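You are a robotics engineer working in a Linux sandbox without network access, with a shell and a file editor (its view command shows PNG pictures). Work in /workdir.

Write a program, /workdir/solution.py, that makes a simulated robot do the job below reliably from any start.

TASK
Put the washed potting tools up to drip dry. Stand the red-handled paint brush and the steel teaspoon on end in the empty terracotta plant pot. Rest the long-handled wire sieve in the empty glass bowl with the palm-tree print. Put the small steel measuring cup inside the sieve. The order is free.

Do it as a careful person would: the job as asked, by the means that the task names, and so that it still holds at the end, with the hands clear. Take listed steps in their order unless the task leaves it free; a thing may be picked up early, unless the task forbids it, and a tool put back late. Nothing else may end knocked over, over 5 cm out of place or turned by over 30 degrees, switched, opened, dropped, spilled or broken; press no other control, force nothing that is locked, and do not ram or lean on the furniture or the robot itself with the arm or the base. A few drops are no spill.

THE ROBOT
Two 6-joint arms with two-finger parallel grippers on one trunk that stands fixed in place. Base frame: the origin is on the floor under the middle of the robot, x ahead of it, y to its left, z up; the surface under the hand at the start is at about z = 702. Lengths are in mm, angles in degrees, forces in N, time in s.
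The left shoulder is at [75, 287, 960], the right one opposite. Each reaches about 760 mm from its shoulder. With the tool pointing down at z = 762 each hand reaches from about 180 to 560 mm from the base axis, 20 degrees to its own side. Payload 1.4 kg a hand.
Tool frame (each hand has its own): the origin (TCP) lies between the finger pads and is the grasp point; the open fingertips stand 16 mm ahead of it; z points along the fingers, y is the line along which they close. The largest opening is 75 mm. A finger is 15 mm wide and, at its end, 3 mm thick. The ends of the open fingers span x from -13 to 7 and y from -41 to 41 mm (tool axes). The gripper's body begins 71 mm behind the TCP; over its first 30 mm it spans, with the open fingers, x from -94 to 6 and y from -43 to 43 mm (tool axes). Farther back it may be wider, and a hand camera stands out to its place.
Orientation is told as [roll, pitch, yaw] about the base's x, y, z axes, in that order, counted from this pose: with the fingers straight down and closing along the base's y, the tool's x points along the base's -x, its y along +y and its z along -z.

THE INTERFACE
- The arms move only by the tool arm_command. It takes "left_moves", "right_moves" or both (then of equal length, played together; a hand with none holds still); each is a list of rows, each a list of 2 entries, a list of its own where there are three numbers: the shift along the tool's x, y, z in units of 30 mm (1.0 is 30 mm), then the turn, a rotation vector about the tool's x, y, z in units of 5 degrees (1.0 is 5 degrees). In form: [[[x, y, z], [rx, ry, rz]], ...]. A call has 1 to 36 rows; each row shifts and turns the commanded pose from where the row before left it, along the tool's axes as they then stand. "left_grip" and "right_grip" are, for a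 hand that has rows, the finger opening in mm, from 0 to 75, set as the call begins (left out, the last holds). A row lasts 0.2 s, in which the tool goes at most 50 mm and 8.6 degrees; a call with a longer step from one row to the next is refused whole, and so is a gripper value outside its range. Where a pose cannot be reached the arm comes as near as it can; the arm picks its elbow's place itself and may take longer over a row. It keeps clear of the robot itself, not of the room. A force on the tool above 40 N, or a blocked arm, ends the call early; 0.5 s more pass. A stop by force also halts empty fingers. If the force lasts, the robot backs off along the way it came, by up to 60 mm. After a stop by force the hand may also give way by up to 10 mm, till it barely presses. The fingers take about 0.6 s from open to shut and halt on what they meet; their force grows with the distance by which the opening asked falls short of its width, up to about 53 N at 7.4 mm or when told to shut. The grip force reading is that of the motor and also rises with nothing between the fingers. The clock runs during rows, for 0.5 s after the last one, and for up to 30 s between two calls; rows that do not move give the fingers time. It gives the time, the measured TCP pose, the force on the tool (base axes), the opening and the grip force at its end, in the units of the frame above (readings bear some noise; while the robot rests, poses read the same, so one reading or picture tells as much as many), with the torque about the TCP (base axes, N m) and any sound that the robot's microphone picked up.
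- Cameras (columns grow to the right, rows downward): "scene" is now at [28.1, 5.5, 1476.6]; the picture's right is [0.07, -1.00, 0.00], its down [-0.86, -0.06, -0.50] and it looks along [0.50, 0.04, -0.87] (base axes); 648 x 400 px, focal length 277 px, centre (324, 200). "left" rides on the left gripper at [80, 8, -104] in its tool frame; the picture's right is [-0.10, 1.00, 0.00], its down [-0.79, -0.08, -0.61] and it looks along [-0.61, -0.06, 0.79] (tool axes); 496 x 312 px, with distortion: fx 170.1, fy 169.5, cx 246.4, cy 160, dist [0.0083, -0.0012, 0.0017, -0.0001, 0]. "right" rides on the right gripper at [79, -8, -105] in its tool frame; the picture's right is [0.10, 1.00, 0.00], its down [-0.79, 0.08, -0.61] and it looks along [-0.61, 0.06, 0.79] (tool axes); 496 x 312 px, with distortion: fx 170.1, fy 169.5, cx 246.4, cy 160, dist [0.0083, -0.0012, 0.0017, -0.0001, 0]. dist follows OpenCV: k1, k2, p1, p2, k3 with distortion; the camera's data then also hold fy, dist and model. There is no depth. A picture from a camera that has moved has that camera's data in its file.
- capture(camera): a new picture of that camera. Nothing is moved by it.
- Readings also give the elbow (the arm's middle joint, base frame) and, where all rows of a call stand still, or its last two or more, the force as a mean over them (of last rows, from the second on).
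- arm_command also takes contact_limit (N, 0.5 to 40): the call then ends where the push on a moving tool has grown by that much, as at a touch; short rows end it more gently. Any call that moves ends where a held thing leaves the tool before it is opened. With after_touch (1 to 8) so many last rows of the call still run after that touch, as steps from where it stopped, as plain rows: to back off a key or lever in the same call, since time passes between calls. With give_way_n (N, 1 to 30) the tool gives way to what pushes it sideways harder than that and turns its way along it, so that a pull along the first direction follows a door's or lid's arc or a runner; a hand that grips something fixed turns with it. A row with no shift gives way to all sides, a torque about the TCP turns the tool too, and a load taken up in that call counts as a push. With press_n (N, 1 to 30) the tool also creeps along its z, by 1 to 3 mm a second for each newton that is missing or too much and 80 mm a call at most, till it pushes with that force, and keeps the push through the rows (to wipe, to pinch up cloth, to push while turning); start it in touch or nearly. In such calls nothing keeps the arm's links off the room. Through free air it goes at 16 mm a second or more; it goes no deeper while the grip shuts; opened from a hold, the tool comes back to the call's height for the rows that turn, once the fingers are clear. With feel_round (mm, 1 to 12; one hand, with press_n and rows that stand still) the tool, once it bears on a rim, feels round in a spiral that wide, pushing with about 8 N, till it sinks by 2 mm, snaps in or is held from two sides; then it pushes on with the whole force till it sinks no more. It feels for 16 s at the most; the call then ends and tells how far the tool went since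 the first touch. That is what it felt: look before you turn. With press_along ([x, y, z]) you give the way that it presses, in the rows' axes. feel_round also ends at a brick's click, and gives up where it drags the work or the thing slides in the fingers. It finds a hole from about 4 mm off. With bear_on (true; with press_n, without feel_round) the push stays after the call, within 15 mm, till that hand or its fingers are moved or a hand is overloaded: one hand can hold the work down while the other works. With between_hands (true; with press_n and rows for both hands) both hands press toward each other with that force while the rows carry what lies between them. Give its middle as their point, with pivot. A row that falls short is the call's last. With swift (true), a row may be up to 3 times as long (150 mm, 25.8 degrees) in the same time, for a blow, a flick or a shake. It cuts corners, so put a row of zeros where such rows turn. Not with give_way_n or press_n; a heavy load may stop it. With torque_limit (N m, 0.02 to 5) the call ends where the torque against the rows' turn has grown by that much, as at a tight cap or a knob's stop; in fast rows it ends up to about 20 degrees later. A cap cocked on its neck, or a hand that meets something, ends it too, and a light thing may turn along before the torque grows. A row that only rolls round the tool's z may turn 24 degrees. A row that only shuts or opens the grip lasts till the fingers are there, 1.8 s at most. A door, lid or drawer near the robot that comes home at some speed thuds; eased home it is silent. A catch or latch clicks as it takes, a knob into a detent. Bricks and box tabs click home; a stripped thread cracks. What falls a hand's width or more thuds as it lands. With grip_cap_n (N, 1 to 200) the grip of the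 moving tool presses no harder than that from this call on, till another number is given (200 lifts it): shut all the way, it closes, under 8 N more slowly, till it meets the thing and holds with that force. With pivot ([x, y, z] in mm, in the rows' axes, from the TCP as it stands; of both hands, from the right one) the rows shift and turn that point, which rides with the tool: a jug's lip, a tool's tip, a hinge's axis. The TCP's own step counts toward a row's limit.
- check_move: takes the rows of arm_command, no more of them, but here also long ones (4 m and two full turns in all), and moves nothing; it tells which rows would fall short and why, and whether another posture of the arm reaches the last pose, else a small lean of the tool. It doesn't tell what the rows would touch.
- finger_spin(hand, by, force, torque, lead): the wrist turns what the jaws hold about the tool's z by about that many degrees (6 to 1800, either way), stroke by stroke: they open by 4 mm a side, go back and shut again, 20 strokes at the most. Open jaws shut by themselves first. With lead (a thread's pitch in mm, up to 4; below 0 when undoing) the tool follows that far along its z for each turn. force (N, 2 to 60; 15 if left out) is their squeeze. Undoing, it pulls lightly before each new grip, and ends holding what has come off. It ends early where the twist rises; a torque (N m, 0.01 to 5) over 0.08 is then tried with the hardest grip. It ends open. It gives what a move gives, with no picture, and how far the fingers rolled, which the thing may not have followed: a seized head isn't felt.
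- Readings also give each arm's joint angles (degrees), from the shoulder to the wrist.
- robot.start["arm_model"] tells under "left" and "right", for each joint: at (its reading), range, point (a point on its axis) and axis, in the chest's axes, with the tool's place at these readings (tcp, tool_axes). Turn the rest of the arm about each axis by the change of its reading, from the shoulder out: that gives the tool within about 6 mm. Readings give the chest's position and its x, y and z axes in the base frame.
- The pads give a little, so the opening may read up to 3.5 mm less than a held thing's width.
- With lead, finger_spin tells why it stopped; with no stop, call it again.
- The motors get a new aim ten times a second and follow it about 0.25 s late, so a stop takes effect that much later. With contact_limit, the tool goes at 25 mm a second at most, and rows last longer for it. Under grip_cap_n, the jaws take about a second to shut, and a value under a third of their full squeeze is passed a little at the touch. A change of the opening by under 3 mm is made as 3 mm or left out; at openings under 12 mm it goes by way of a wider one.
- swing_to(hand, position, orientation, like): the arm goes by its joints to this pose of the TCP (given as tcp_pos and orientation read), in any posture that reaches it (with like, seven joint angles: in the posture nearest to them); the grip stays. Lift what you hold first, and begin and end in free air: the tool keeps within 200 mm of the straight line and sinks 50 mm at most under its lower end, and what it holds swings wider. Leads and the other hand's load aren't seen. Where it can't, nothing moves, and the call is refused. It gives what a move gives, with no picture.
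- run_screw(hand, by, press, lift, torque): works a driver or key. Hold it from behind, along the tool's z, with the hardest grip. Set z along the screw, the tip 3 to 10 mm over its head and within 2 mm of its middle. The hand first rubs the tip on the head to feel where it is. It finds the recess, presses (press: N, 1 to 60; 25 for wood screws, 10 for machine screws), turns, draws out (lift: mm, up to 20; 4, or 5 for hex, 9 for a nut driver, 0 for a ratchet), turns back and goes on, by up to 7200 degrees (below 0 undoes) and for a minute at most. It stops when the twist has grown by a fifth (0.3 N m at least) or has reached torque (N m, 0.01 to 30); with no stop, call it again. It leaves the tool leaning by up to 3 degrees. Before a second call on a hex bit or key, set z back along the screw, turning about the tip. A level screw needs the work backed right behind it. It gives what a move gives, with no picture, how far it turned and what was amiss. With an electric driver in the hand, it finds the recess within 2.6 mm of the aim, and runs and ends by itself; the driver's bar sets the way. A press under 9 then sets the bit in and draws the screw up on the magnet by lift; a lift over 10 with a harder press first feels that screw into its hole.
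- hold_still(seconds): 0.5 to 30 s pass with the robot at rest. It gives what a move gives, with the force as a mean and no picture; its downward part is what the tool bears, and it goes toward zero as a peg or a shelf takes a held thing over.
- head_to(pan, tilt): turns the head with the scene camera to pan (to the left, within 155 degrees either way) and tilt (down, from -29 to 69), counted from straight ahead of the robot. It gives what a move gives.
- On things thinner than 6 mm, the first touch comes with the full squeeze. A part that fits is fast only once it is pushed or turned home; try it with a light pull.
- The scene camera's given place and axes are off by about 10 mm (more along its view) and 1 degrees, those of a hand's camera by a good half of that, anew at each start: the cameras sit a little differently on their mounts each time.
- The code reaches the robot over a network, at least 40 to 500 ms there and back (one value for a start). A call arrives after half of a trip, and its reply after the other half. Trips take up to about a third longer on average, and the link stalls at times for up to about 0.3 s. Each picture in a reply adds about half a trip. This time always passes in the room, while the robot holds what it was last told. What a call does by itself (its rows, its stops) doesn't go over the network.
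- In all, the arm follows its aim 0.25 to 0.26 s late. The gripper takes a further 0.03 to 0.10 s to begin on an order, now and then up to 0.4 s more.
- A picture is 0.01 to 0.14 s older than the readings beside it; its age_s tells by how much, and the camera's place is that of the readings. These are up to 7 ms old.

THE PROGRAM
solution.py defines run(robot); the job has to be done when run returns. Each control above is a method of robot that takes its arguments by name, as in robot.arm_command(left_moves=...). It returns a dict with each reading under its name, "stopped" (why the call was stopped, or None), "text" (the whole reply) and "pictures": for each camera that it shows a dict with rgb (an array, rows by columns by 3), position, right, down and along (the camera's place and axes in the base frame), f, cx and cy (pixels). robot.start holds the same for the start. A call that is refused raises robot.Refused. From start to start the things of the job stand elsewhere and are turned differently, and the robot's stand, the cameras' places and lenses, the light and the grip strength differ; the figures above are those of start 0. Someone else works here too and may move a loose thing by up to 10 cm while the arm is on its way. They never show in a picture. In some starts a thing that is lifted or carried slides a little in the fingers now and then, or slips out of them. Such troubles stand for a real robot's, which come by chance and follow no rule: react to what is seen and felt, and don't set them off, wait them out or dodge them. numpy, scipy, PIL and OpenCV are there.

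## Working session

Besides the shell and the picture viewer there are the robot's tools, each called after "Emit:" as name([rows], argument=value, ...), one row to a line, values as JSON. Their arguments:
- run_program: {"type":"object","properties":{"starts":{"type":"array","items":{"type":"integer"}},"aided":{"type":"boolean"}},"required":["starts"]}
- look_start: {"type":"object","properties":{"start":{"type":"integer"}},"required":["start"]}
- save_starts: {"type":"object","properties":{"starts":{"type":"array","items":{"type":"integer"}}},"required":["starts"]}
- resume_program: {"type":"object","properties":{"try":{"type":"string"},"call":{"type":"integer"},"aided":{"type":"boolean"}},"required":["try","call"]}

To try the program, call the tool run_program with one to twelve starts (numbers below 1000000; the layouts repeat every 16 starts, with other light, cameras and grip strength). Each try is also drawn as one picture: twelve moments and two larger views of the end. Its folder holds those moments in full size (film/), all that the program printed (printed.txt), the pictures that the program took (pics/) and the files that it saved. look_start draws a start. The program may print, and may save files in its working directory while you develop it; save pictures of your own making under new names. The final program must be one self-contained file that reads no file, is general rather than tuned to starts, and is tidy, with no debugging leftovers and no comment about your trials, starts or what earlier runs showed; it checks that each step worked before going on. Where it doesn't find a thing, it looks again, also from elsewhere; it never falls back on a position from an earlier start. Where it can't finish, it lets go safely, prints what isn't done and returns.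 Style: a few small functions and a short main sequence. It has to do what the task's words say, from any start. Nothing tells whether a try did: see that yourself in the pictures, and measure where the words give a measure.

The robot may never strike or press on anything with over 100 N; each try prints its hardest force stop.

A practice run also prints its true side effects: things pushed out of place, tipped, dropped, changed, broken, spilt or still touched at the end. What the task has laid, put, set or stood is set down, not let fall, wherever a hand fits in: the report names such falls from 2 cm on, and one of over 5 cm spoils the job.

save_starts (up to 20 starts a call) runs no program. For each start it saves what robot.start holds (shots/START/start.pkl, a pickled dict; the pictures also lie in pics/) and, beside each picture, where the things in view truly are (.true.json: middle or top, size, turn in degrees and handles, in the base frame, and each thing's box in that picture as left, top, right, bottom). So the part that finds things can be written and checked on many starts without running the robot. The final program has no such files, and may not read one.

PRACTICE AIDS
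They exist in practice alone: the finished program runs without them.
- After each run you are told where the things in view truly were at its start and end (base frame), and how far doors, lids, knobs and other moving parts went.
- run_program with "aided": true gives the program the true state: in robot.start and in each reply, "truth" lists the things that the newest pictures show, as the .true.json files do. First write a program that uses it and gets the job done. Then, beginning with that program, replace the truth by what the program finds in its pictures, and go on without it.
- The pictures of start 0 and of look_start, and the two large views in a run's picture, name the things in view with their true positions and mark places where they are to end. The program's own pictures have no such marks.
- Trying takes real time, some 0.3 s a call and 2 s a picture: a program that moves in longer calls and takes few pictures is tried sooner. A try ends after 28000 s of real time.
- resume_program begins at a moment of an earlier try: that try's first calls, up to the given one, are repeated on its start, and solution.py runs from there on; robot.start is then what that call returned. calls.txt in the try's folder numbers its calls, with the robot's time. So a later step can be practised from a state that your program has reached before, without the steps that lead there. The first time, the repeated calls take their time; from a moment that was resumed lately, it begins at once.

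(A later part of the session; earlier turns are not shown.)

```bash
cd /workdir && cat src/a_base.py src/b_cam.py
```

```text
"""Puts the potting tools up to dry: brush and teaspoon on end in the plant pot, the sieve in
the palm-print bowl and the measuring cup in the sieve.

Lengths are in mm and angles in degrees.  Poses are 4 x 4 matrices, mostly stacks of them."""
import itertools
from contextlib import suppress

import cv2
import numpy as np
from scipy.optimize import least_squares
from scipy.spatial import cKDTree
from scipy.spatial.transform import Rotation

TABLE = 702.0
TRUNK = 185.0  # the gripper has to stay ahead of this to clear the robot's body
SIDE = {"left": 1, "right": -1}
X, Y, Z = np.eye(3)
DOWN = np.diag([-1.0, 1.0, -1.0, 1.0])  # the tool with its fingers straight down


# ------------------------------------------------------------------ geometry

def pose(shift=(0, 0, 0), turn=(0, 0, 0)):
    """The pose with this shift and this rotation vector."""
    shift, turn = np.broadcast_arrays(shift, np.radians(turn))
    T = np.tile(np.eye(4), shift.shape[:-1] + (1, 1))
    T[..., :3, :3] = Rotation.from_rotvec(turn.reshape(-1, 3).copy()).as_matrix().reshape(turn.shape + (3,))
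    T[..., :3, 3] = shift
    return T


def turned(axis, angle):
    return pose(turn=np.multiply.outer(angle, axis))


def raised(T, height):
    return pose(np.multiply.outer(height, Z)) @ T


def framed(origin, axes):
    T = pose(origin)
    T[:3, :3] = Rotation.from_matrix(np.transpose(axes)).as_matrix()
    return T


def inverse(T):
    return np.linalg.inv(T)


def place(T):
    return T[..., :3, 3]


def turn_of(T):
    turn = Rotation.from_matrix(T[..., :3, :3].reshape(-1, 3, 3)).as_rotvec(degrees=True)
    return turn.reshape(T.shape[:-2] + (3,))


def moved(T, points):
    return points @ np.swapaxes(T[..., :3, :3], -1, -2) + T[..., None, :3, 3]


def heading(v):
    return np.degrees(np.arctan2(v[..., 1], v[..., 0]))


def length(v):
    return np.linalg.norm(v, axis=-1)


def combinations(*values):
    """One array for each list of values, together running through all their combinations."""
    return np.array(list(itertools.product(*values)), float).T


def block(x, y, z):
    return combinations(x, y, z).T


def strung(corners, step):
    """Evenly spaced rows along the straight lines through the given rows."""
    corners = np.array(corners, float)
    run = np.r_[0, np.cumsum(length(np.diff(corners, axis=0)))]
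    along = np.linspace(0, run[-1], int(run[-1] / step) + 2)
    return np.transpose([np.interp(along, run, column) for column in corners.T])


def ring(radius, z, count):
    angle = np.linspace(0, 2 * np.pi, count, endpoint=False)
    return np.c_[radius * np.cos(angle), radius * np.sin(angle), np.full(count, z)]


class Linkage:
    """The kinematics of one arm, with the errors of its readings."""
    JOINTS = [0, 1, 3, 4, 5, 6]

    def __init__(self, start, hand):
        model, chest = start["arm_model"][hand], framed(start["chest position"], start["chest axes"])
        self.at, self.range, points, axes = (
            np.array(model[key], float)[self.JOINTS] for key in ("at", "range", "point", "axis"))
        self.points = moved(chest, points)
        self.axes = axes @ chest[:3, :3].T / length(axes)[:, None]
        self.tool = chest @ framed(model["tcp"], model["tool_axes"])
        self.errors = np.zeros(15)  # joint zeros, shift of the base, the camera on its mount

    def frames(self, q):
        steps = pose(self.points) @ pose(turn=(q - self.at)[..., None] * self.axes) @ pose(-self.points)
        return np.stack(list(itertools.accumulate(np.moveaxis(steps, -3, 0), np.matmul)), -3)

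    def read(self, q):
        """The tool's pose as the robot reads it."""
        return self.frames(q)[..., -1, :, :] @ self.tool

    def true(self, q):
        """The tool's pose as it really is."""
        return pose(self.errors[6:9]) @ self.read(q + self.errors[:6])

    def joints(self, q):
        """Where the joints are, and their axes."""
        frames = pose(self.errors[6:9]) @ self.frames(q + self.errors[:6])
        turn = frames[..., :3, :3]
        return (turn @ self.points[..., None])[..., 0] + place(frames), (turn @ self.axes[..., None])[..., 0]

    def bearing(self, spot):
        return heading(spot - self.points[0])

    def solve(self, goal):
        """Joint angles (elbow up) for true tool poses, and the degrees that each posture has to
        spare.  Those are below zero where the pose is out of reach and only come near."""
        square = np.array([0, 0, 90, 0, 90, 0]) - self.errors[:6]  # forearm and tool straight ahead
        points, axes = self.joints(square)
        points[4, 2] = points[5, 2]  # where the last two axes cross
        motion = goal @ inverse(self.true(square))
        wrist = moved(motion, points[4:5])[..., 0, :] - points[0]
        yaw = heading(wrist)
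        rest = (turned(Z, -yaw) @ motion)[..., :3, :3]
        pitch, cant, roll = np.arctan2(-rest[..., 2, 0], rest[..., 0, 0]), np.arcsin(rest[..., 1, 0].clip(-1, 1)), \
            np.arctan2(-rest[..., 1, 2], rest[..., 1, 1])
        post, upper, fore, hand = np.diff(points[:5], axis=0) @ [1, 0, -1j]  # in the arm's plane
        span = length(wrist[..., :2]) - 1j * wrist[..., 2] - post - hand * np.exp(1j * pitch)
        fold = (abs(span) ** 2 - abs(upper) ** 2 - abs(fore) ** 2) / (2 * abs(upper * fore))
        elbow = np.arccos(fold.clip(-1, 0.985)) - np.angle(fore / upper)
        shoulder = np.angle(span / (upper + fore * np.exp(1j * elbow)))
        angles = np.stack([np.radians(yaw), shoulder, elbow, pitch - shoulder - elbow, cant, roll], -1)
        q = square + np.degrees(angles) * axes.sum(1).round()
        spare = np.minimum(q - self.range[:, 0], self.range[:, 1] - q).min(-1)
        return q.clip(*(self.range + [1, -1]).T), np.minimum(spare - 1, (0.985 - fold) * 100)

    def posture(self, goal):
        """Joint angles that bring the tool to the goal's place, turned as nearly right as can be."""
        for _ in range(5):
            q = self.solve(goal)[0]
            goal = pose(place(goal) - place(self.true(q))) @ self.true(q)
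        return q


# ------------------------------------------------------------------ cameras

def blur(image, sigma):
    return cv2.GaussianBlur(image, (0, 0), sigma)


def tints(rgb, sigma):
    """Red over green and green over blue as logarithms, and where they could be wood's."""
    red, green, blue = np.moveaxis(np.log(blur(rgb.astype(np.float32), sigma) + 6), -1, 0)
    warm, yellow = red - green, green - blue
    return warm, yellow, (warm > 0.08) & (yellow > 0.7 * warm) & (red > np.log(50))


def cues(rgb, line_width):
    """Maps of a picture that are 1 on one kind of surface each, and 0 on others."""
    warm, yellow, wood = tints(rgb, 0.6)
    warm, yellow = (tint - np.median(np.r_[tint[wood], [usual] * 999]) for tint, usual in ((warm, 0.38), (yellow, 0.58)))
    red, light = warm - 0.7 * yellow, np.log(rgb.sum(2, dtype=np.float32) + 30)
    odd = np.abs(blur(light, 0.5) - cv2.medianBlur(np.uint8(light * 37), line_width) / np.float32(37))
    maps = {"red": red / 0.7 - 0.3, "clay": red / 0.2 - 0.2, "steel": -(warm + yellow) / 0.8,
            "dark": np.median(light) - blur(light, 0.6), "line": blur(odd, 0.7) / 0.2 - 0.1,
            "wood": cv2.erode(np.float32(tints(rgb, 1.2)[2]), np.ones((5, 5)), borderValue=0), "light": light / 7}
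    return {name: np.float32(values.clip(0, 1)) for name, values in maps.items()}


class View:
    """One picture, with the pose of its camera and the posture of the arm that carries it."""

    def __init__(self, picture, hand=None, q=None):
        self.cues, self.hand, self.q = cues(np.asarray(picture["rgb"]), 9 if hand else 5), hand, q
        self.given = self.pose = framed(picture["position"], [picture[axis] for axis in ("right", "down", "along")])
        self.focal = float(picture["f"]), float(picture.get("fy", picture["f"]))
        self.centre = float(picture["cx"]) - 0.5, float(picture["cy"]) - 0.5
        self.dist = [float(k) for k in picture.get("dist", [0] * 4)[:4]]

    def local(self, points):
        return (points - place(self.pose)) @ self.pose[:3, :3]

    def pixels(self, local):
        """Where points, given in the camera's frame, appear."""
        depth = np.maximum(local[..., 2], 1)
        x, y = (np.clip(local[..., i] / depth, -2, 2) for i in (0, 1))
        if any(self.dist):
            k1, k2, p1, p2 = self.dist
            r = x * x + y * y
            swell = 1 + r * (k1 + k2 * r) + 2 * p1 * y + 2 * p2 * x
            x, y = x * swell + p2 * r, y * swell + p1 * r
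        return [np.float32(v * f + c) for v, f, c in zip((x, y), self.focal, self.centre)]

    def sample(self, image, local):
        """The image's values at a two-dimensional array of points; NaN where they are not seen."""
        return cv2.remap(image, *self.pixels(local), cv2.INTER_LINEAR, borderValue=np.nan)

    def hide(self, points, margin=2):
        """Blanks out the convex body with these points."""
        local = self.local(points)
        if local[:, 2].min() > 20:
            hull = cv2.convexHull(np.stack(self.pixels(local), -1).round().astype(np.int32))
            for image in self.cues.values():
                cv2.fillConvexPoly(image, hull, np.nan)
                cv2.polylines(image, [hull], True, np.nan, 2 * margin)


def table_grid(step, low=(150, -600), high=(850, 600)):
    x, y = np.meshgrid(*(np.arange(a, b, step) for a, b in zip(low, high)), indexing="ij")
    return np.stack([x, y, np.full(x.shape, TABLE)], -1)


def grain(view, grid):
    """The wood grain as from straight above, and where it is seen well."""
    offset = grid - place(view.pose)
    steep = length(offset[..., :2]) < 1.3 * -offset[..., 2]
    seen = np.float32((view.sample(view.cues["wood"], view.local(grid)) > 0.99) & steep)
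    light = 7 * np.nan_to_num(view.sample(view.cues["light"], view.local(grid))) * seen
    fine, coarse = (blur(light, sigma) / (blur(seen, sigma) + 1e-4) for sigma in (0.8, 5))
    return np.clip(fine - coarse, -0.08, 0.08) * seen, seen


def grain_matches(views, reach, step=1.5, half=18):
    """Patches of grain found in two views: the views' numbers and the directions of sight."""
    grid = table_grid(step)
    maps, seen = zip(*(grain(view, grid) for view in views))
    full = [cv2.blur(s, (2 * half + 1,) * 2) > 0.85 for s in seen]
    far, found = half + int(reach / step), []
    for i, j in itertools.combinations(range(len(views)), 2):
        for r, c in np.argwhere((full[i] & full[j])[far:-far:half, far:-far:half]) * half + far:
            score = cv2.matchTemplate(maps[j][r - far:r + far + 1, c - far:c + far + 1],
                                      maps[i][r - half:r + half + 1, c - half:c + half + 1], cv2.TM_CCOEFF_NORMED)
            a, b = np.unravel_index(score.argmax(), score.shape)
            if score[a, b] > 0.5 and 0 < min(a, b) and max(a, b) < len(score) - 1:
                peak = [(s[0] - s[2]) / (2 * (s[0] - 2 * s[1] + s[2]) - 1e-9)
                        for s in (score[a - 1:a + 2, b], score[a, b - 1:b + 2])]
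                shift = np.r_[np.add([a, b], peak) - (far - half), 0] * step
                found.append(([i, j], [views[i].local(grid[r, c]), views[j].local(grid[r, c] + shift)]))
    return np.array([f[0] for f in found], int).reshape(-1, 2), np.reshape([f[1] for f in found], (-1, 2, 3))


def hand_camera(link, q, given):
    """The true pose of a hand's camera."""
    return link.true(q) @ inverse(link.read(q)) @ given @ pose(link.errors[9:12], link.errors[12:])


def calibrate(views, links):
    """Finds the errors of both arms and of the head camera (the first view) that make the wood
    grain agree in all views.  Gives the head camera's correction and each view's good matches."""
    arm_spread = [1.5, 1.5, 1.5, 3, 2, 2, 8, 8, 8, 4, 4, 4, 0.5, 0.5, 0.5]
    play = [[1.2] * 3 + [0.3] * 3 if view.hand else [8] * 3 + [0.8] * 3 for view in views]
    spread = np.r_[arm_spread, arm_spread, np.ravel(play)]
    given = np.array([view.given for view in views])

    def cameras(x):
        errors, poses = x * spread, given.copy()
        for hand, own in zip(links, errors[:30].reshape(2, 15)):
            links[hand].errors = own
            its = [i for i, view in enumerate(views) if view.hand == hand]
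            poses[its] = hand_camera(links[hand], np.reshape([views[i].q for i in its], (-1, 6)), given[its])
        own = errors[30:].reshape(-1, 6)
        return poses @ pose(own[:, :3], own[:, 3:])

    def gaps(x):
        poses = cameras(x)[pairs]
        eye, way = place(poses), np.einsum("nkij,nkj->nki", poses[..., :3, :3], sights)
        spots = eye[..., :2] + way[..., :2] * (TABLE - eye[..., 2:]) / way[..., 2:]
        return (spots[:, 0] - spots[:, 1]) * [1, 0.5]  # the grain runs along y and tells less there

    def misfit(x):
        gap = gaps(x)
        return np.r_[(gap / np.hypot(1, length(gap) / (reach / 5))[:, None]).ravel(), x]

    x = np.zeros(len(spread))
    for reach in (40, 15, 6):
        pairs, sights = grain_matches(views, reach)
        x = least_squares(misfit, x, max_nfev=10, ftol=1e-4).x
        for view, T in zip(views, cameras(x)):
            view.pose = T
    good = pairs[length(gaps(x)) < 1]
    return inverse(given[0]) @ views[0].pose, np.bincount(good.ravel(), minlength=len(views))


def find_clutter(views):
    """Points on top of whatever is not bare wood: no view sees the table through them."""
    grid = table_grid(5, high=(950, 600))
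    others = [cv2.dilate(np.nan_to_num(np.max([view.cues[cue] for cue in ("clay", "steel", "line")], 0), nan=1),
                         np.ones((5, 5))) for view in views]
    solid = np.ones(grid.shape[:2], bool)
    for _ in range(8):
        for view, other in zip(views, others):
            solid &= ~(view.sample(other, view.local(grid)) < 0.4)
        grid[solid] += 12 * Z
    return grid[grid[..., 2] > TABLE + 12]
```

```bash
cd /workdir && cat src/c_things.py src/d_arm.py
```

```text
# ------------------------------------------------------------------ things

def edge(cue, half, inner=-2.0, outer=2.5):
    """Pairs of points on both sides of an outline, given by its left half from back to front.
    The cue is stronger at the first point of each pair."""
    line = strung(half, 6)
    out = np.cross(Z, np.gradient(line, axis=0))
    pairs = line[:, None] + (out / length(out)[:, None])[:, None] * [[inner], [outer]]
    pairs[:, 0, 1] = np.maximum(pairs[:, 0, 1], 0)
    return [(cue, np.r_[pairs, pairs * [1, -1, 1]])]


def wire(cue, half, gap=4.0):
    return edge(cue, half, 0, gap) + edge(cue, half, 0, -gap)


def arc(radius, z):
    return ring(radius, z, 48)[24::-1]


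BRUSH_HANDLE = [(-111, 0, 9), (-108, 8, 9), (-100, 13, 9), (-85, 14.5, 9), (-70, 13.5, 9), (-50, 11, 9),
                (-33, 9.5, 9), (-20, 12, 9), (-5, 19, 9), (8, 23.5, 9), (16, 24, 12), (16, 0, 15)]
BRISTLES = [(55, 0, 15), (55, 25, 12), (110, 25.5, 9), (110, 0, 9)]
SPOON = [(-68, 0, 2), (-65, 5, 2), (-45, 4.5, 4), (-5, 3, 8), (20, 2.3, 11), (27, 5, 10), (36, 11.5, 10),
         (48, 14, 10), (60, 11.5, 11), (69, 6, 12), (72, 0, 12)]
CUP_HANDLE = [(43, 8.5, 51), (116, 10.3, 51), (123, 6.5, 51), (125, 0, 51)]
SIEVE_MESH = [(0, 0), (31, 6), (58, 24), (76, 51), (82, 82), (86, 82)]
SIEVE_HANDLE = [(90, 18, 76), (122, 9.3, 76), (228, 11.3, 76), (235, 7, 76), (237, 0, 76)]
SIEVE_EAR = [(-109, 0, 83), (-105, 12, 83), (-88, 16, 83)]


def revolved(profile):
    return np.concatenate([ring(radius, z, int(1.5 * radius) + 1) for radius, z in strung(profile, 4)])


def filled(half, count=5):
    return np.concatenate([strung(half, 4) * [1, y, 1] for y in np.linspace(-1, 1, count)])


def grasps(spots, opening):
    """Tool poses in a thing's frame, with their costs, whose fingers close across its handle and
    stay above the table.  Each spot gives a place along the handle, its height and a cost."""
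    spot, yaw, tilt, cant = combinations(range(len(spots)), (0, 180), range(-50, 51, 10), (-8, 0, 8))
    x, z, cost = np.array(spots, float)[spot.astype(int)].T
    tools = pose(np.c_[x, 0 * x, z]) @ turned(Z, yaw) @ turned(Y, tilt) @ turned(X, cant) @ DOWN @ pose((3, 0, -4))
    sunk = moved(tools, block((-10, 4), (-opening / 2, opening / 2), (16,)))[..., 2].min(1).clip(None, 0)
    return tools @ pose(np.outer(-sunk / tools[:, 2, 2], Z)), cost + (tilt / 30) ** 2 + (cant / 8) ** 2


def standing(skin, poses, floor):
    """The poses, raised or lowered till the skin touches the floor."""
    return raised(poses, floor - moved(poses, skin[::5])[..., 2].min(-1))


def on_end(skin, ends, offsets, leans, floor=8):
    """Poses in the pot's frame, with their costs, of a thing that stands on one of its ends."""
    end, side, offset, lean, spin = combinations(range(len(ends)), range(0, 360, 15), offsets, leans, range(0, 360, 30))
    x, z = np.array(ends, float)[end.astype(int)].T
    poses = (turned(Z, side) @ pose(np.outer(offset, X)) @ turned(Y, lean) @ turned(Z, spin)
             @ turned(Y, 90 * np.sign(x)) @ pose(-np.c_[x, 0 * x, z]))
    cost = np.abs(lean - leans[0]) / 16 + np.abs(offset - offsets[0]) / 16 + 0.3 * np.sin(np.radians(spin)) ** 2
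    return standing(skin, poses, floor), cost


def nested(centre, own_centre, tilts, roll):
    """Poses in a round vessel's frame, with their costs, of a thing that turns about a centre."""
    side, tilt, cant = combinations(range(0, 360, 5), tilts, (-1, 0, 1))
    poses = pose(centre * Z) @ turned(Z, side) @ turned(Y, tilt) @ turned(X, cant * roll) @ pose(-own_centre * Z)
    return poses, np.abs(tilt - tilts[0]) / 5 + 1.5 * np.abs(cant)


class Thing:
    """A thing's looks and shape, and what is known of its place."""
    vessel, pivot, slack = None, 0, (3, 3, 0, 0, 0, 0)
    rests = pose([TABLE * Z])  # the ways in which it may lie on the table
    fallen, toppled = (), False  # its models for when it has fallen over, and whether this is one

    def __init__(self, name, least, edges, skin):
        """A fit counts as a sighting if its quality is over least."""
        self.name, self.least, self.edges, self.skin = name, least, edges, skin
        self.pose, self.in_doubt, self.lost, self.done, self.tries = None, False, False, False, 0
        self.upright = self

    def points(self):
        return moved(self.pose, self.skin)

    def off_vessel(self, T):
        """How far a pose of the thing is to the side of its vessel's middle."""
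        return length((place(T) - place(self.vessel.pose))[:2]) if self.vessel else np.inf


class Utensil(Thing):
    """A thing to put away, with the ways to hold it, to set it in its vessel and to rest there."""
    slack, dip = (3, 3, 0, 0, 0, 2), 0
    laid = pose(TABLE * Z)  # how it is set down on the table

    def __init__(self, *looks, widths, spots, vessel, goals=None, stands=None):
        super().__init__(*looks)
        self.widths, self.opening = widths, widths[1] + 20
        self.grasps, self.vessel, self.goals, self.stands = grasps(spots, self.opening), vessel, goals, stands

    def distrust(self, grasp):
        """Makes a grasp that failed, and those like it, a little dearer."""
        tools, cost = self.grasps
        cost += length(turn_of(inverse(grasp) @ tools)) < 15


def on_its_side(cup, side):
    """The cup as it lies when it has fallen over, with its handle on edge.  Let go with a slight
    lean, it settles on its base again."""
    lying = standing(cup.skin, turned(X, 85 * side) @ turned(Z, -14 * side) @ pose(-51 * Z), 0)
    arch = np.radians(np.linspace(0, 65, 6))
    back, front = (np.c_[0 * arch + x, radius * np.sin(arch), 38 + radius * np.cos(arch)] for x, radius in ((-51, 35), (0, 39)))
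    (_, body), = edge("steel", np.r_[back, front[::-1]], -4, 6)
    edges = [("steel", moved(turned(Z, -90 * side), body))] + edge("line", [(48, 0, 36), (120, 0, 19)], 0, 5)
    form = Utensil(cup.name, 0.26, edges, moved(lying, cup.skin), widths=(-2, 20), spots=[(95, 16, 0)], vessel=cup.vessel)
    form.upright, form.toppled = cup, True
    form.laid = standing(cup.skin, turned(X, 20 * side), TABLE + 2) @ inverse(lying)
    return form


def models():
    edges = edge("clay", arc(61, 111), -3, 3) + edge("clay", arc(41, 4), -3, 3) + edge("dark", arc(54, 115))
    pot = Thing("plant pot", 0.11, edges, revolved([(0, 9), (32, 9), (53, 115), (61, 113)]))

    edges = edge("line", arc(83, 77), 0, 7) + edge("line", arc(83, 77), 0, -20)
    bowl = Thing("glass bowl", 0.18, edges, revolved([(0, 8), (40, 10), (70, 40), (81, 81), (84, 81)]))

    skin, ends = filled(SPOON), [(-68, 2), (72, 11)]
    spoon = Utensil("teaspoon", 0.23, edge("steel", SPOON) + edge("line", SPOON, -3, 5), skin,
                    widths=(2, 9), spots=[(-25, 6, 0), (10, 9, 3)], vessel=pot,
                    goals=on_end(skin, ends, (8, 0), (18, 12, 6)), stands=on_end(skin, ends, (-20, 0, 15), (15, 28)))
    spoon.dip = 4  # it is so thin that the fingertips should touch the table

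    edges = (edge("steel", arc(88, 82), -4, 4) + wire("steel", SIEVE_HANDLE) + wire("line", SIEVE_HANDLE)
             + wire("steel", SIEVE_EAR))
    skin = np.r_[revolved(SIEVE_MESH), filled(SIEVE_HANDLE), filled(SIEVE_EAR)]
    sieve = Utensil("sieve", 0.09, edges, skin,
                    widths=(19, 29), spots=[(135, 76, 0), (165, 76, 1.5)], vessel=bowl,
                    goals=nested(108, 82, (3, 0, -3), 5), stands=nested(108, 82, (-4, 4, 12), 6))
    sieve.pivot, sieve.slack = 81, (3, 3, 0, 3, 3, 2)  # it rocks on its round bottom
    sieve.rests = pose((TABLE + 81) * Z) @ turned(Y, (5, 19)) @ pose(-81 * Z)
    sieve.laid = sieve.rests[0]

    edges = edge("steel", arc(40, 51)[:-2]) + edge("steel", CUP_HANDLE)
    skin = np.r_[revolved([(0, 1), (34, 1), (40, 51)]), filled(CUP_HANDLE)]
    cup = Utensil("measuring cup", 0.2, edges, skin,
                  widths=(16, 23), spots=[(108, 51, 0)], vessel=sieve,
                  goals=nested(82, 68, (-16, -20), 10), stands=nested(80, 68, (-14, -22, -30), 12))
    cup.fallen = on_its_side(cup, 1), on_its_side(cup, -1)

    skin = np.concatenate([filled(BRUSH_HANDLE[:-1] + BRISTLES[1:3], 11) * [1, 1, 0] + z * Z for z in (1, 16)])
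    brush = Utensil("brush", 0.22, edge("red", BRUSH_HANDLE) + edge("dark", BRISTLES), skin,
                    widths=(17, 33), spots=[(-35, 9, 0), (-75, 9, 0.5)], vessel=pot,
                    goals=on_end(skin, [(110, 9)], (0, -7, 7), (18, 12, 6), floor=12),
                    stands=on_end(skin, [(110, 9), (-111, 9)], (-15, 5), (18, 30)))
    return [pot, bowl, spoon, sieve, cup, brush]


def agreement(thing, poses, views, every=1):
    """For each pose: how well the thing's edges show in the views, and how much of them is in sight."""
    score, sight = np.zeros((2, len(poses)))
    for view in views:
        local = (inverse(view.pose) @ poses).astype(np.float32)
        for cue, pairs in thing.edges:
            points = pairs[::every].reshape(-1, 3).astype(np.float32)
            values = view.sample(view.cues[cue], moved(local, points))
            contrast = values[:, ::2] - values[:, 1::2]
            score += np.nansum(contrast, 1)
            sight += np.isfinite(contrast).sum(1)
    count = sum(len(pairs[::every]) for _, pairs in thing.edges)
    return score / count, sight / count


def missing(thing, views):
    """Whether the views show a thing's place well, but not the thing."""
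    score, sight = agreement(thing, thing.pose[None], views)
    return sight[0] > 0.5 and score[0] < 0.5 * thing.least * sight[0]


def best_fit(thing, views, before, after, guesses, spread, pull=0.0):
    """Finds the step (shift and turn) between two poses that makes the thing agree best with the
    views, starting from guesses; pull draws it toward no step.  Gives the pose and its quality."""
    random = np.random.default_rng(0)
    for keep, tries, scale, every in (60, 25, 1, 4), (15, 40, 0.5, 3), (4, 60, 0.25, 2), (2, 60, 0.1, 1), (1, 1, 0, 1):
        poses = before @ pose(guesses[:, :3], guesses[:, 3:]) @ after
        score, sight = agreement(thing, poses, views, every)
        order = np.argsort(pull * length(guesses / np.maximum(spread, 1e-3)) - score)[:keep]
        steps = random.normal(size=(tries, keep, 6)) * spread * scale
        guesses = np.r_[guesses[order], (guesses[order] + steps).reshape(-1, 6)]
    return poses[order[0]], score[order[0]] / max(sight[order[0]], 0.6)


def fit_near(thing, views, frame, guess, spread, pull):
    """Fits a thing close to a guess, with the given spread along and about the frame's axes."""
    guesses = np.random.default_rng(0).normal(size=(2000, 6)) * spread * np.linspace(0, 3, 2000)[:, None]
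    return best_fit(thing, views, frame, inverse(frame) @ guess, guesses, spread, pull)


def nudge(thing, views, guess):
    """Fits a thing at rest close to a guess."""
    frame = pose(place(guess @ pose(thing.pivot * Z)), heading(guess[:3, 0]) * Z)
    return fit_near(thing, views, frame, guess, thing.slack, 0.012)


def in_hand(thing, views, tool, hold):
    """Fits a held thing, which may have slid or swung between the fingers."""
    return fit_near(thing, views, tool, tool @ hold, (2.5, 2, 1.5, 4, 4, 2), 0.01)


def search_level(thing, views, middle, reach):
    """Finds a thing that is shifted and turned on the level from a pose; the first view has to show it."""
    shifts = np.arange(-reach, reach, 6)
    guesses = combinations(shifts, shifts, [0], [0], [0], range(0, 360 if thing.vessel else 1, 10)).T
    before, after = pose(place(middle)), pose(-place(middle)) @ middle
    score = np.concatenate([agreement(thing, before @ pose(some[:, :3], some[:, 3:]) @ after, views[:1], 4)[0]
                            for some in np.array_split(guesses, len(guesses) // 5000 + 1)])
    found, _ = best_fit(thing, views, before, after, guesses[np.argsort(-score)[:2000]], (3, 3, 0, 0, 0, 4))
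    return nudge(thing, views, found)


def search_table(thing, views, spot=(480, 0), reach=400):
    """Finds a thing that lies on the table within reach of the spot."""
    fits = [search_level(thing, views, pose((*spot[:2], 0)) @ rest, reach) for rest in thing.rests]
    return max(fits, key=lambda fit: fit[1])


def search_vessel(thing, views):
    """Finds a thing that rests in its vessel, by preference about as it was last known to be."""
    stands, pivot, fits = thing.stands[0], pose(thing.pivot * Z), []
    change = length(moved(thing.vessel.pose @ stands, thing.skin[::20]) - thing.points()[::20]).max(-1)
    for count in 30, len(stands):
        tried = np.resize(stands[np.argsort(change)[:count]], (10000, 4, 4)) @ pivot
        guesses = np.c_[np.random.default_rng(0).normal(place(tried), 4), turn_of(tried)]
        found, _ = best_fit(thing, views, thing.vessel.pose, inverse(pivot), guesses, (4, 4, 3, 5, 5, 5))
        fits.append(fit_near(thing, views, found @ pivot, found, (2,) * 6, 0))
    return fits[int(fits[1][1] > 1.5 * fits[0][1])]


# ------------------------------------------------------------------ arms

def gripper(opening):
    """The gripper's convex parts, each by its two end faces, in the tool's frame."""
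    half = opening / 2
    fingers = [np.r_[block((-13, 7), (s * half, s * (half + 3)), (16,)),
                     block((-82, 7), (s * half, s * (half + 27)), (-60,))] for s in (1, -1)]
    others = [((-94, 6), (-48, 48), (-62, -101)), ((-76, -12), (-32, 32), (-101, -260)),
              ((-12, 70), (-10, 10), (-100, -125)), ((66, 98), (-22, 22), (-95, -128))]
    return fingers + [np.r_[block(x, y, z[:1]), block(x, y, z[1:])] for x, y, z in others]


def gripper_skin(opening):
    """Points all over the gripper."""
    rows = []
    for part in gripper(opening):
        for face in strung(part.reshape(2, 12), 24).reshape(-1, 4, 3):
            rows.append(strung(face[[0, 1, 3, 2, 0]], 12) if length(face[0] - face[3]) > 30 else face)
    return np.concatenate(rows)


class Stopped(Exception):
    """A step did not work; the text says why."""


class Arm:
    """Moves one arm through joint postures and keeps track of where it is and was sent."""
    PARKED = np.array([-50.0, 0, 100, 80, 90, 0])

    def __init__(self, robot, hand):
        self.robot, self.hand, self.link = robot, hand, Linkage(robot.start, hand)
        self.note(robot.start)
        self.sent, self.slipped = self.q, False

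    def note(self, reply):
        self.q = np.array(reply[self.hand + "_joint angles"])[Linkage.JOINTS]
        self.width = reply[self.hand + "_gripper_width"]

    def tool(self):
        return self.link.true(self.q)

    def command(self, rows, **options):
        try:
            reply = self.robot.arm_command(**{self.hand + "_moves": rows.tolist()}, **options)
        except self.robot.Refused as refusal:
            reply = {**self.robot.hold_still(seconds=0.5), "stopped": str(refusal)}
        self.note(reply)
        self.slipped = "left the tool" in (reply["stopped"] or "")
        if reply["stopped"] or "out of reach" in reply["text"]:
            self.sent = self.q
            raise Stopped(reply["stopped"] or "the arm fell short")

    def follow(self, postures, pace=1.0, **options):
        """Goes through the postures, easing in and out."""
        path = strung(np.vstack([self.sent, postures]), 0.1)
        tools = self.link.read(path)
        steps = inverse(tools[:-1]) @ tools[1:]
        effort = np.r_[0, np.cumsum(np.maximum(length(place(steps)) / 30, length(turn_of(steps)) / 6))] / pace
        clock = np.linspace(0, 1, int(effort[-1] * 1.3) + 3)
        eased = effort[-1] * (clock - 0.045 * np.sin(2 * np.pi * clock))
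        tools = self.link.read(np.transpose([np.interp(eased, effort, angles) for angles in path.T]))
        steps = inverse(tools[:-1]) @ tools[1:]
        rows = np.stack([place(steps) / 30, turn_of(steps) / 5], 1)
        self.sent = path[-1]
        for first in range(0, len(rows), 36):
            self.command(rows[first:first + 36], **options)

    def creep(self, tools):
        """Goes slowly through the poses, making up for the sag and friction that the arm shows now."""
        self.follow(self.link.posture(tools) + np.clip(self.sent - self.q, -5, 5), pace=0.4)

    def lower_to(self, goal):
        """Comes down onto the pose in ever shorter stages."""
        top = max(place(self.tool())[2] - place(goal)[2], 30)
        for heights in (np.linspace(top, 25, 8)[1:], [12], [5], [0]):
            self.creep(raised(goal, heights))

    def let_go(self, opening):
        """Opens the fingers and draws them back and up."""
        self.grip(opening)
        back = np.linspace(10, 35, 4)
        self.creep(raised(self.tool() @ pose(np.outer(-back, Z)), 0.7 * back))

    def grip(self, opening):
        self.command(np.zeros((4, 2, 3)), **{self.hand + "_grip": opening})

    def bodies(self):
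        """The convex parts of the arm, as far as they can hide things from a camera."""
        points = self.link.joints(self.q)[0]
        ball = np.r_[ring(55, 0, 8), ring(35, 45, 4), ring(35, -45, 4)]
        links = [np.r_[points[i] + ball, points[j] + ball] for i, j in ((1, 2), (2, 3), (3, 4), (4, 5))]
        return [moved(self.tool(), part) for part in gripper(self.width)] + links

    def look(self):
        view = View(self.robot.capture(camera=self.hand)["pictures"][self.hand], self.hand, self.q)
        view.pose = hand_camera(self.link, self.q, view.given)
        for part in self.bodies()[:3]:
            view.hide(part)
        for image in view.cues.values():
            image[int(0.76 * len(image)):] = np.nan
        return view

    def lookout(self, spot, roll, lean, cant):
        """A tool pose well over the things from which the hand's camera sees the spot."""
        side, spot = SIDE[self.hand], np.array(spot)
        tool = (turned(Z, self.link.bearing(spot)) @ turned(X, side * cant) @ turned(Y, -lean)
                @ DOWN @ turned(Z, side * roll))
        eye, sight = moved(tool, np.array([[80, 0, -104], [-0.22, 0, 1]]))
        tool[:3, 3] = spot - eye + sight * (TABLE + 190 + eye[2] - spot[2]) / sight[2]
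        outward = np.r_[(place(tool) - self.link.points[0])[:2], 0]
        tool[:3, 3] += outward * (np.clip(length(outward), 230, 440 + 2 * lean) / length(outward) - 1)
        tool[0, 3] += max(TRUNK - moved(tool, gripper_skin(self.width))[:, 0].min(), 0)
        return tool
```

```bash
cd /workdir && cat src/e_plan.py
```

```text
# ------------------------------------------------------------------ planning

class Relief:
    """The heights of what stands on the table, swollen by several margins."""
    LOW, SIZE, STEP, MARGINS = np.array([0, -900]), (400, 600), 3, (3, 6, 9, 15, 24)

    def __init__(self, point_sets):
        points, top = np.concatenate([np.zeros((1, 3)), *point_sets]), np.zeros(self.SIZE, np.float32)
        np.maximum.at(top, self.cells(points), points[:, 2])
        disks = [cv2.getStructuringElement(cv2.MORPH_ELLIPSE, (2 * m // self.STEP + 1,) * 2) for m in self.MARGINS]
        self.tops = np.stack([cv2.dilate(top, disk) + m for disk, m in zip(disks, self.MARGINS)], -1)

    def cells(self, points):
        cells = ((points[..., :2] - self.LOW) / self.STEP).astype(int).clip(0, np.subtract(self.SIZE, 1))
        return cells[..., 0], cells[..., 1]

    def crowding(self, points):
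        """For each set of points, how many of the margins it breaks (5: it all but touches)."""
        return (points[..., 2:] < self.tops[self.cells(points)]).any(-2).sum(-1)

    def overlap(self, points):
        """For each set of points, how far it sinks into the relief."""
        return (self.tops[self.cells(points)][..., 0] - points[..., 2]).max(-1).clip(0)

    def buries(self, points):
        """Whether a good part of the points lies inside the relief."""
        return np.mean(points[:, 2] < self.tops[self.cells(points)][:, 0]) > 0.25


class Planner:
    """Chooses how to hold a thing and how to set it down, by reach and by room."""
    NO_WAY = 30
    CROWDING_COST = np.array([0, 0.2, 0.7, 1.5, 3, NO_WAY])

    def __init__(self, thing, things, clutter):
        others = [other for other in things if other is not thing]
        self.thing, self.clutter, self.skin = thing, clutter, gripper_skin(thing.opening)
        self.solid = Relief(other.points() for other in others)
        mates = [other for other in others if (other.done or other.lost) and other.vessel is thing.vessel]
        self.mates = Relief(other.points() for other in mates)
        self.beside = Relief(other.points() for other in others if other not in (thing.vessel, thing.vessel.vessel, *mates))
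        self.waiting = Relief(other.points() + 300 * Z for other in others if other.vessel and not other.done)
        self.places = [place(other.pose) for other in others]
        self.body = self.skin[:, 2] < -55
        tools, cost = thing.grasps
        behind_tips = moved(thing.pose @ tools, self.skin[self.skin[:, 2] < -15])
        self.grasps = tools, cost + self.NO_WAY * (Relief([thing.points()]).crowding(behind_tips) > 3)

    def room_cost(self, tools):
        skin = moved(tools, self.skin)
        barred = ((skin[..., 2] < TABLE + np.where(self.body, 10, -4)) | (skin[..., 0] < TRUNK)).any(1)
        return self.CROWDING_COST[self.solid.crowding(skin)] + 0.4 * self.clutter.crowding(skin) + self.NO_WAY * barred

    def blocked(self, tool):
        """Whether the hand would run well into another thing."""
        return self.solid.overlap(moved(tool, self.skin)) > 12

    def costs(self, link, poses, grasps):
        """The cost of holding the thing in each pose (rows) with each grasp (columns); poses and
        grasps come with costs of their own.  Pairs far worse than the best are left infinite."""
        tools = (poses[0][:, None] @ grasps[0]).reshape(-1, 4, 4)
        cost, full = np.add.outer(poses[1], grasps[1]).ravel(), np.full(len(tools), np.inf)
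        some = np.flatnonzero(cost < self.NO_WAY)
        spare = np.minimum(link.solve(tools[some])[1], link.solve(raised(tools[some], 60))[1] + 3)
        cost[some] += np.where(spare > 1, 8 / (np.abs(spare) + 2), self.NO_WAY)
        order = np.argsort(cost)
        for first in range(0, min(np.sum(cost < self.NO_WAY), 15000), 500):
            batch = order[first:first + 500]
            if cost[batch[0]] > full.min() + 1.5:
                break
            full[batch] = cost[batch] + self.room_cost(tools[batch])
        return full.reshape(len(poses[0]), -1)

    def cheapest(self, link, poses, grasps):
        costs = self.costs(link, poses, grasps)
        row, column = np.unravel_index(costs.argmin(), costs.shape)
        return costs[row, column], poses[0][row], grasps[0][column]

    def goals(self):
        """The thing's poses in its vessel."""
        poses, cost = self.thing.vessel.pose @ self.thing.goals[0], self.thing.goals[1]
        skin = moved(poses, self.thing.skin[::5])
        cost = cost + self.CROWDING_COST[self.beside.crowding(skin)] + 0.2 * self.clutter.crowding(skin)
        return poses, cost + self.mates.overlap(skin) / 30 + 1.5 * self.waiting.crowding(skin)

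    def spots(self):
        """The thing's poses on the table, between its place and the other things."""
        here = place(self.thing.pose)
        spots = np.concatenate([strung([here, there], 40)[:-1] for there in self.places]) * [1, 1, 0]
        poses = (pose(spots)[:, None] @ turned(Z, np.arange(0, 360, 20))).reshape(-1, 4, 4) @ self.thing.laid
        skin = moved(poses, self.thing.skin[::5])
        crowded = self.solid.crowding(skin) + self.clutter.crowding(skin)
        return poses, length(place(poses) - here) / 200 + self.NO_WAY * crowded

    def asides(self):
        """The thing's poses a little to any side, dearer where something still hangs over it."""
        shifts = np.concatenate([ring(radius, 6, 24) for radius in range(0, 130, 10)])
        poses = pose(shifts) @ self.thing.pose
        return poses, length(shifts) / 20 + self.CROWDING_COST[self.solid.crowding(moved(poses, self.thing.skin[::3]))]

    def layovers(self, links):
        """The poses on the table, with the cost of putting the thing away from there."""
        spots = self.spots()
        onward = [self.costs(link, self.goals(), self.grasps).min(0) for link in links]
        costs = [self.costs(link, spots, (self.grasps[0], then)).min(1) for link, then in zip(links, onward)]
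        return spots[0], 4 + np.min(costs, 0)

    def loosened(self, poses, cost):
        """The poses, and dearer ones that are a little higher or more tilted."""
        rise, roll, pitch = combinations((0, 6, 12), (0, -6, 6), (0, -6, 6))
        tilt, pivot = np.c_[roll, pitch, 0 * roll], self.thing.pivot * Z
        poses = raised(poses[:, None] @ pose(pivot, tilt) @ pose(-pivot), rise + length(tilt) / 2)
        return poses.reshape(-1, 4, 4), np.add.outer(cost, rise / 3 + length(tilt) / 2).ravel()

    def move(self, arms, poses):
        """The best way to bring the thing to one of the poses: cost, pose, grasp and arm."""
        ways = []
        for arm in arms:
            picks = self.costs(arm.link, (self.thing.pose[None], [0]), self.grasps)[0]
            ways.append((*self.cheapest(arm.link, poses, (self.grasps[0], picks)), arm))
        return min(ways, key=lambda way: way[0])


def route(link, q, goal, body, relief, floor):
    """Postures that lead up, across and to over the goal, as low as the relief and the floor let
    the body (points in the tool's frame) pass."""
    ends = np.array([link.true(q), goal])
    lowest = moved(ends, body)[..., 2].min(1)
    for level in np.arange(floor, TABLE + 300, 15):
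        rise = np.maximum(level - lowest, 0)
        up = np.vstack([q, link.posture(raised(ends[0], np.linspace(0, rise[0], 8)[1:]))])
        across = np.linspace(up[-1], link.posture(raised(goal, rise[1])), 30)
        points = moved(link.true(across), body)
        if relief.crowding(points).max() == 0 and points[..., 2].min() > floor - 10:
            break
    return np.vstack([up[1:], across[-1]])
```

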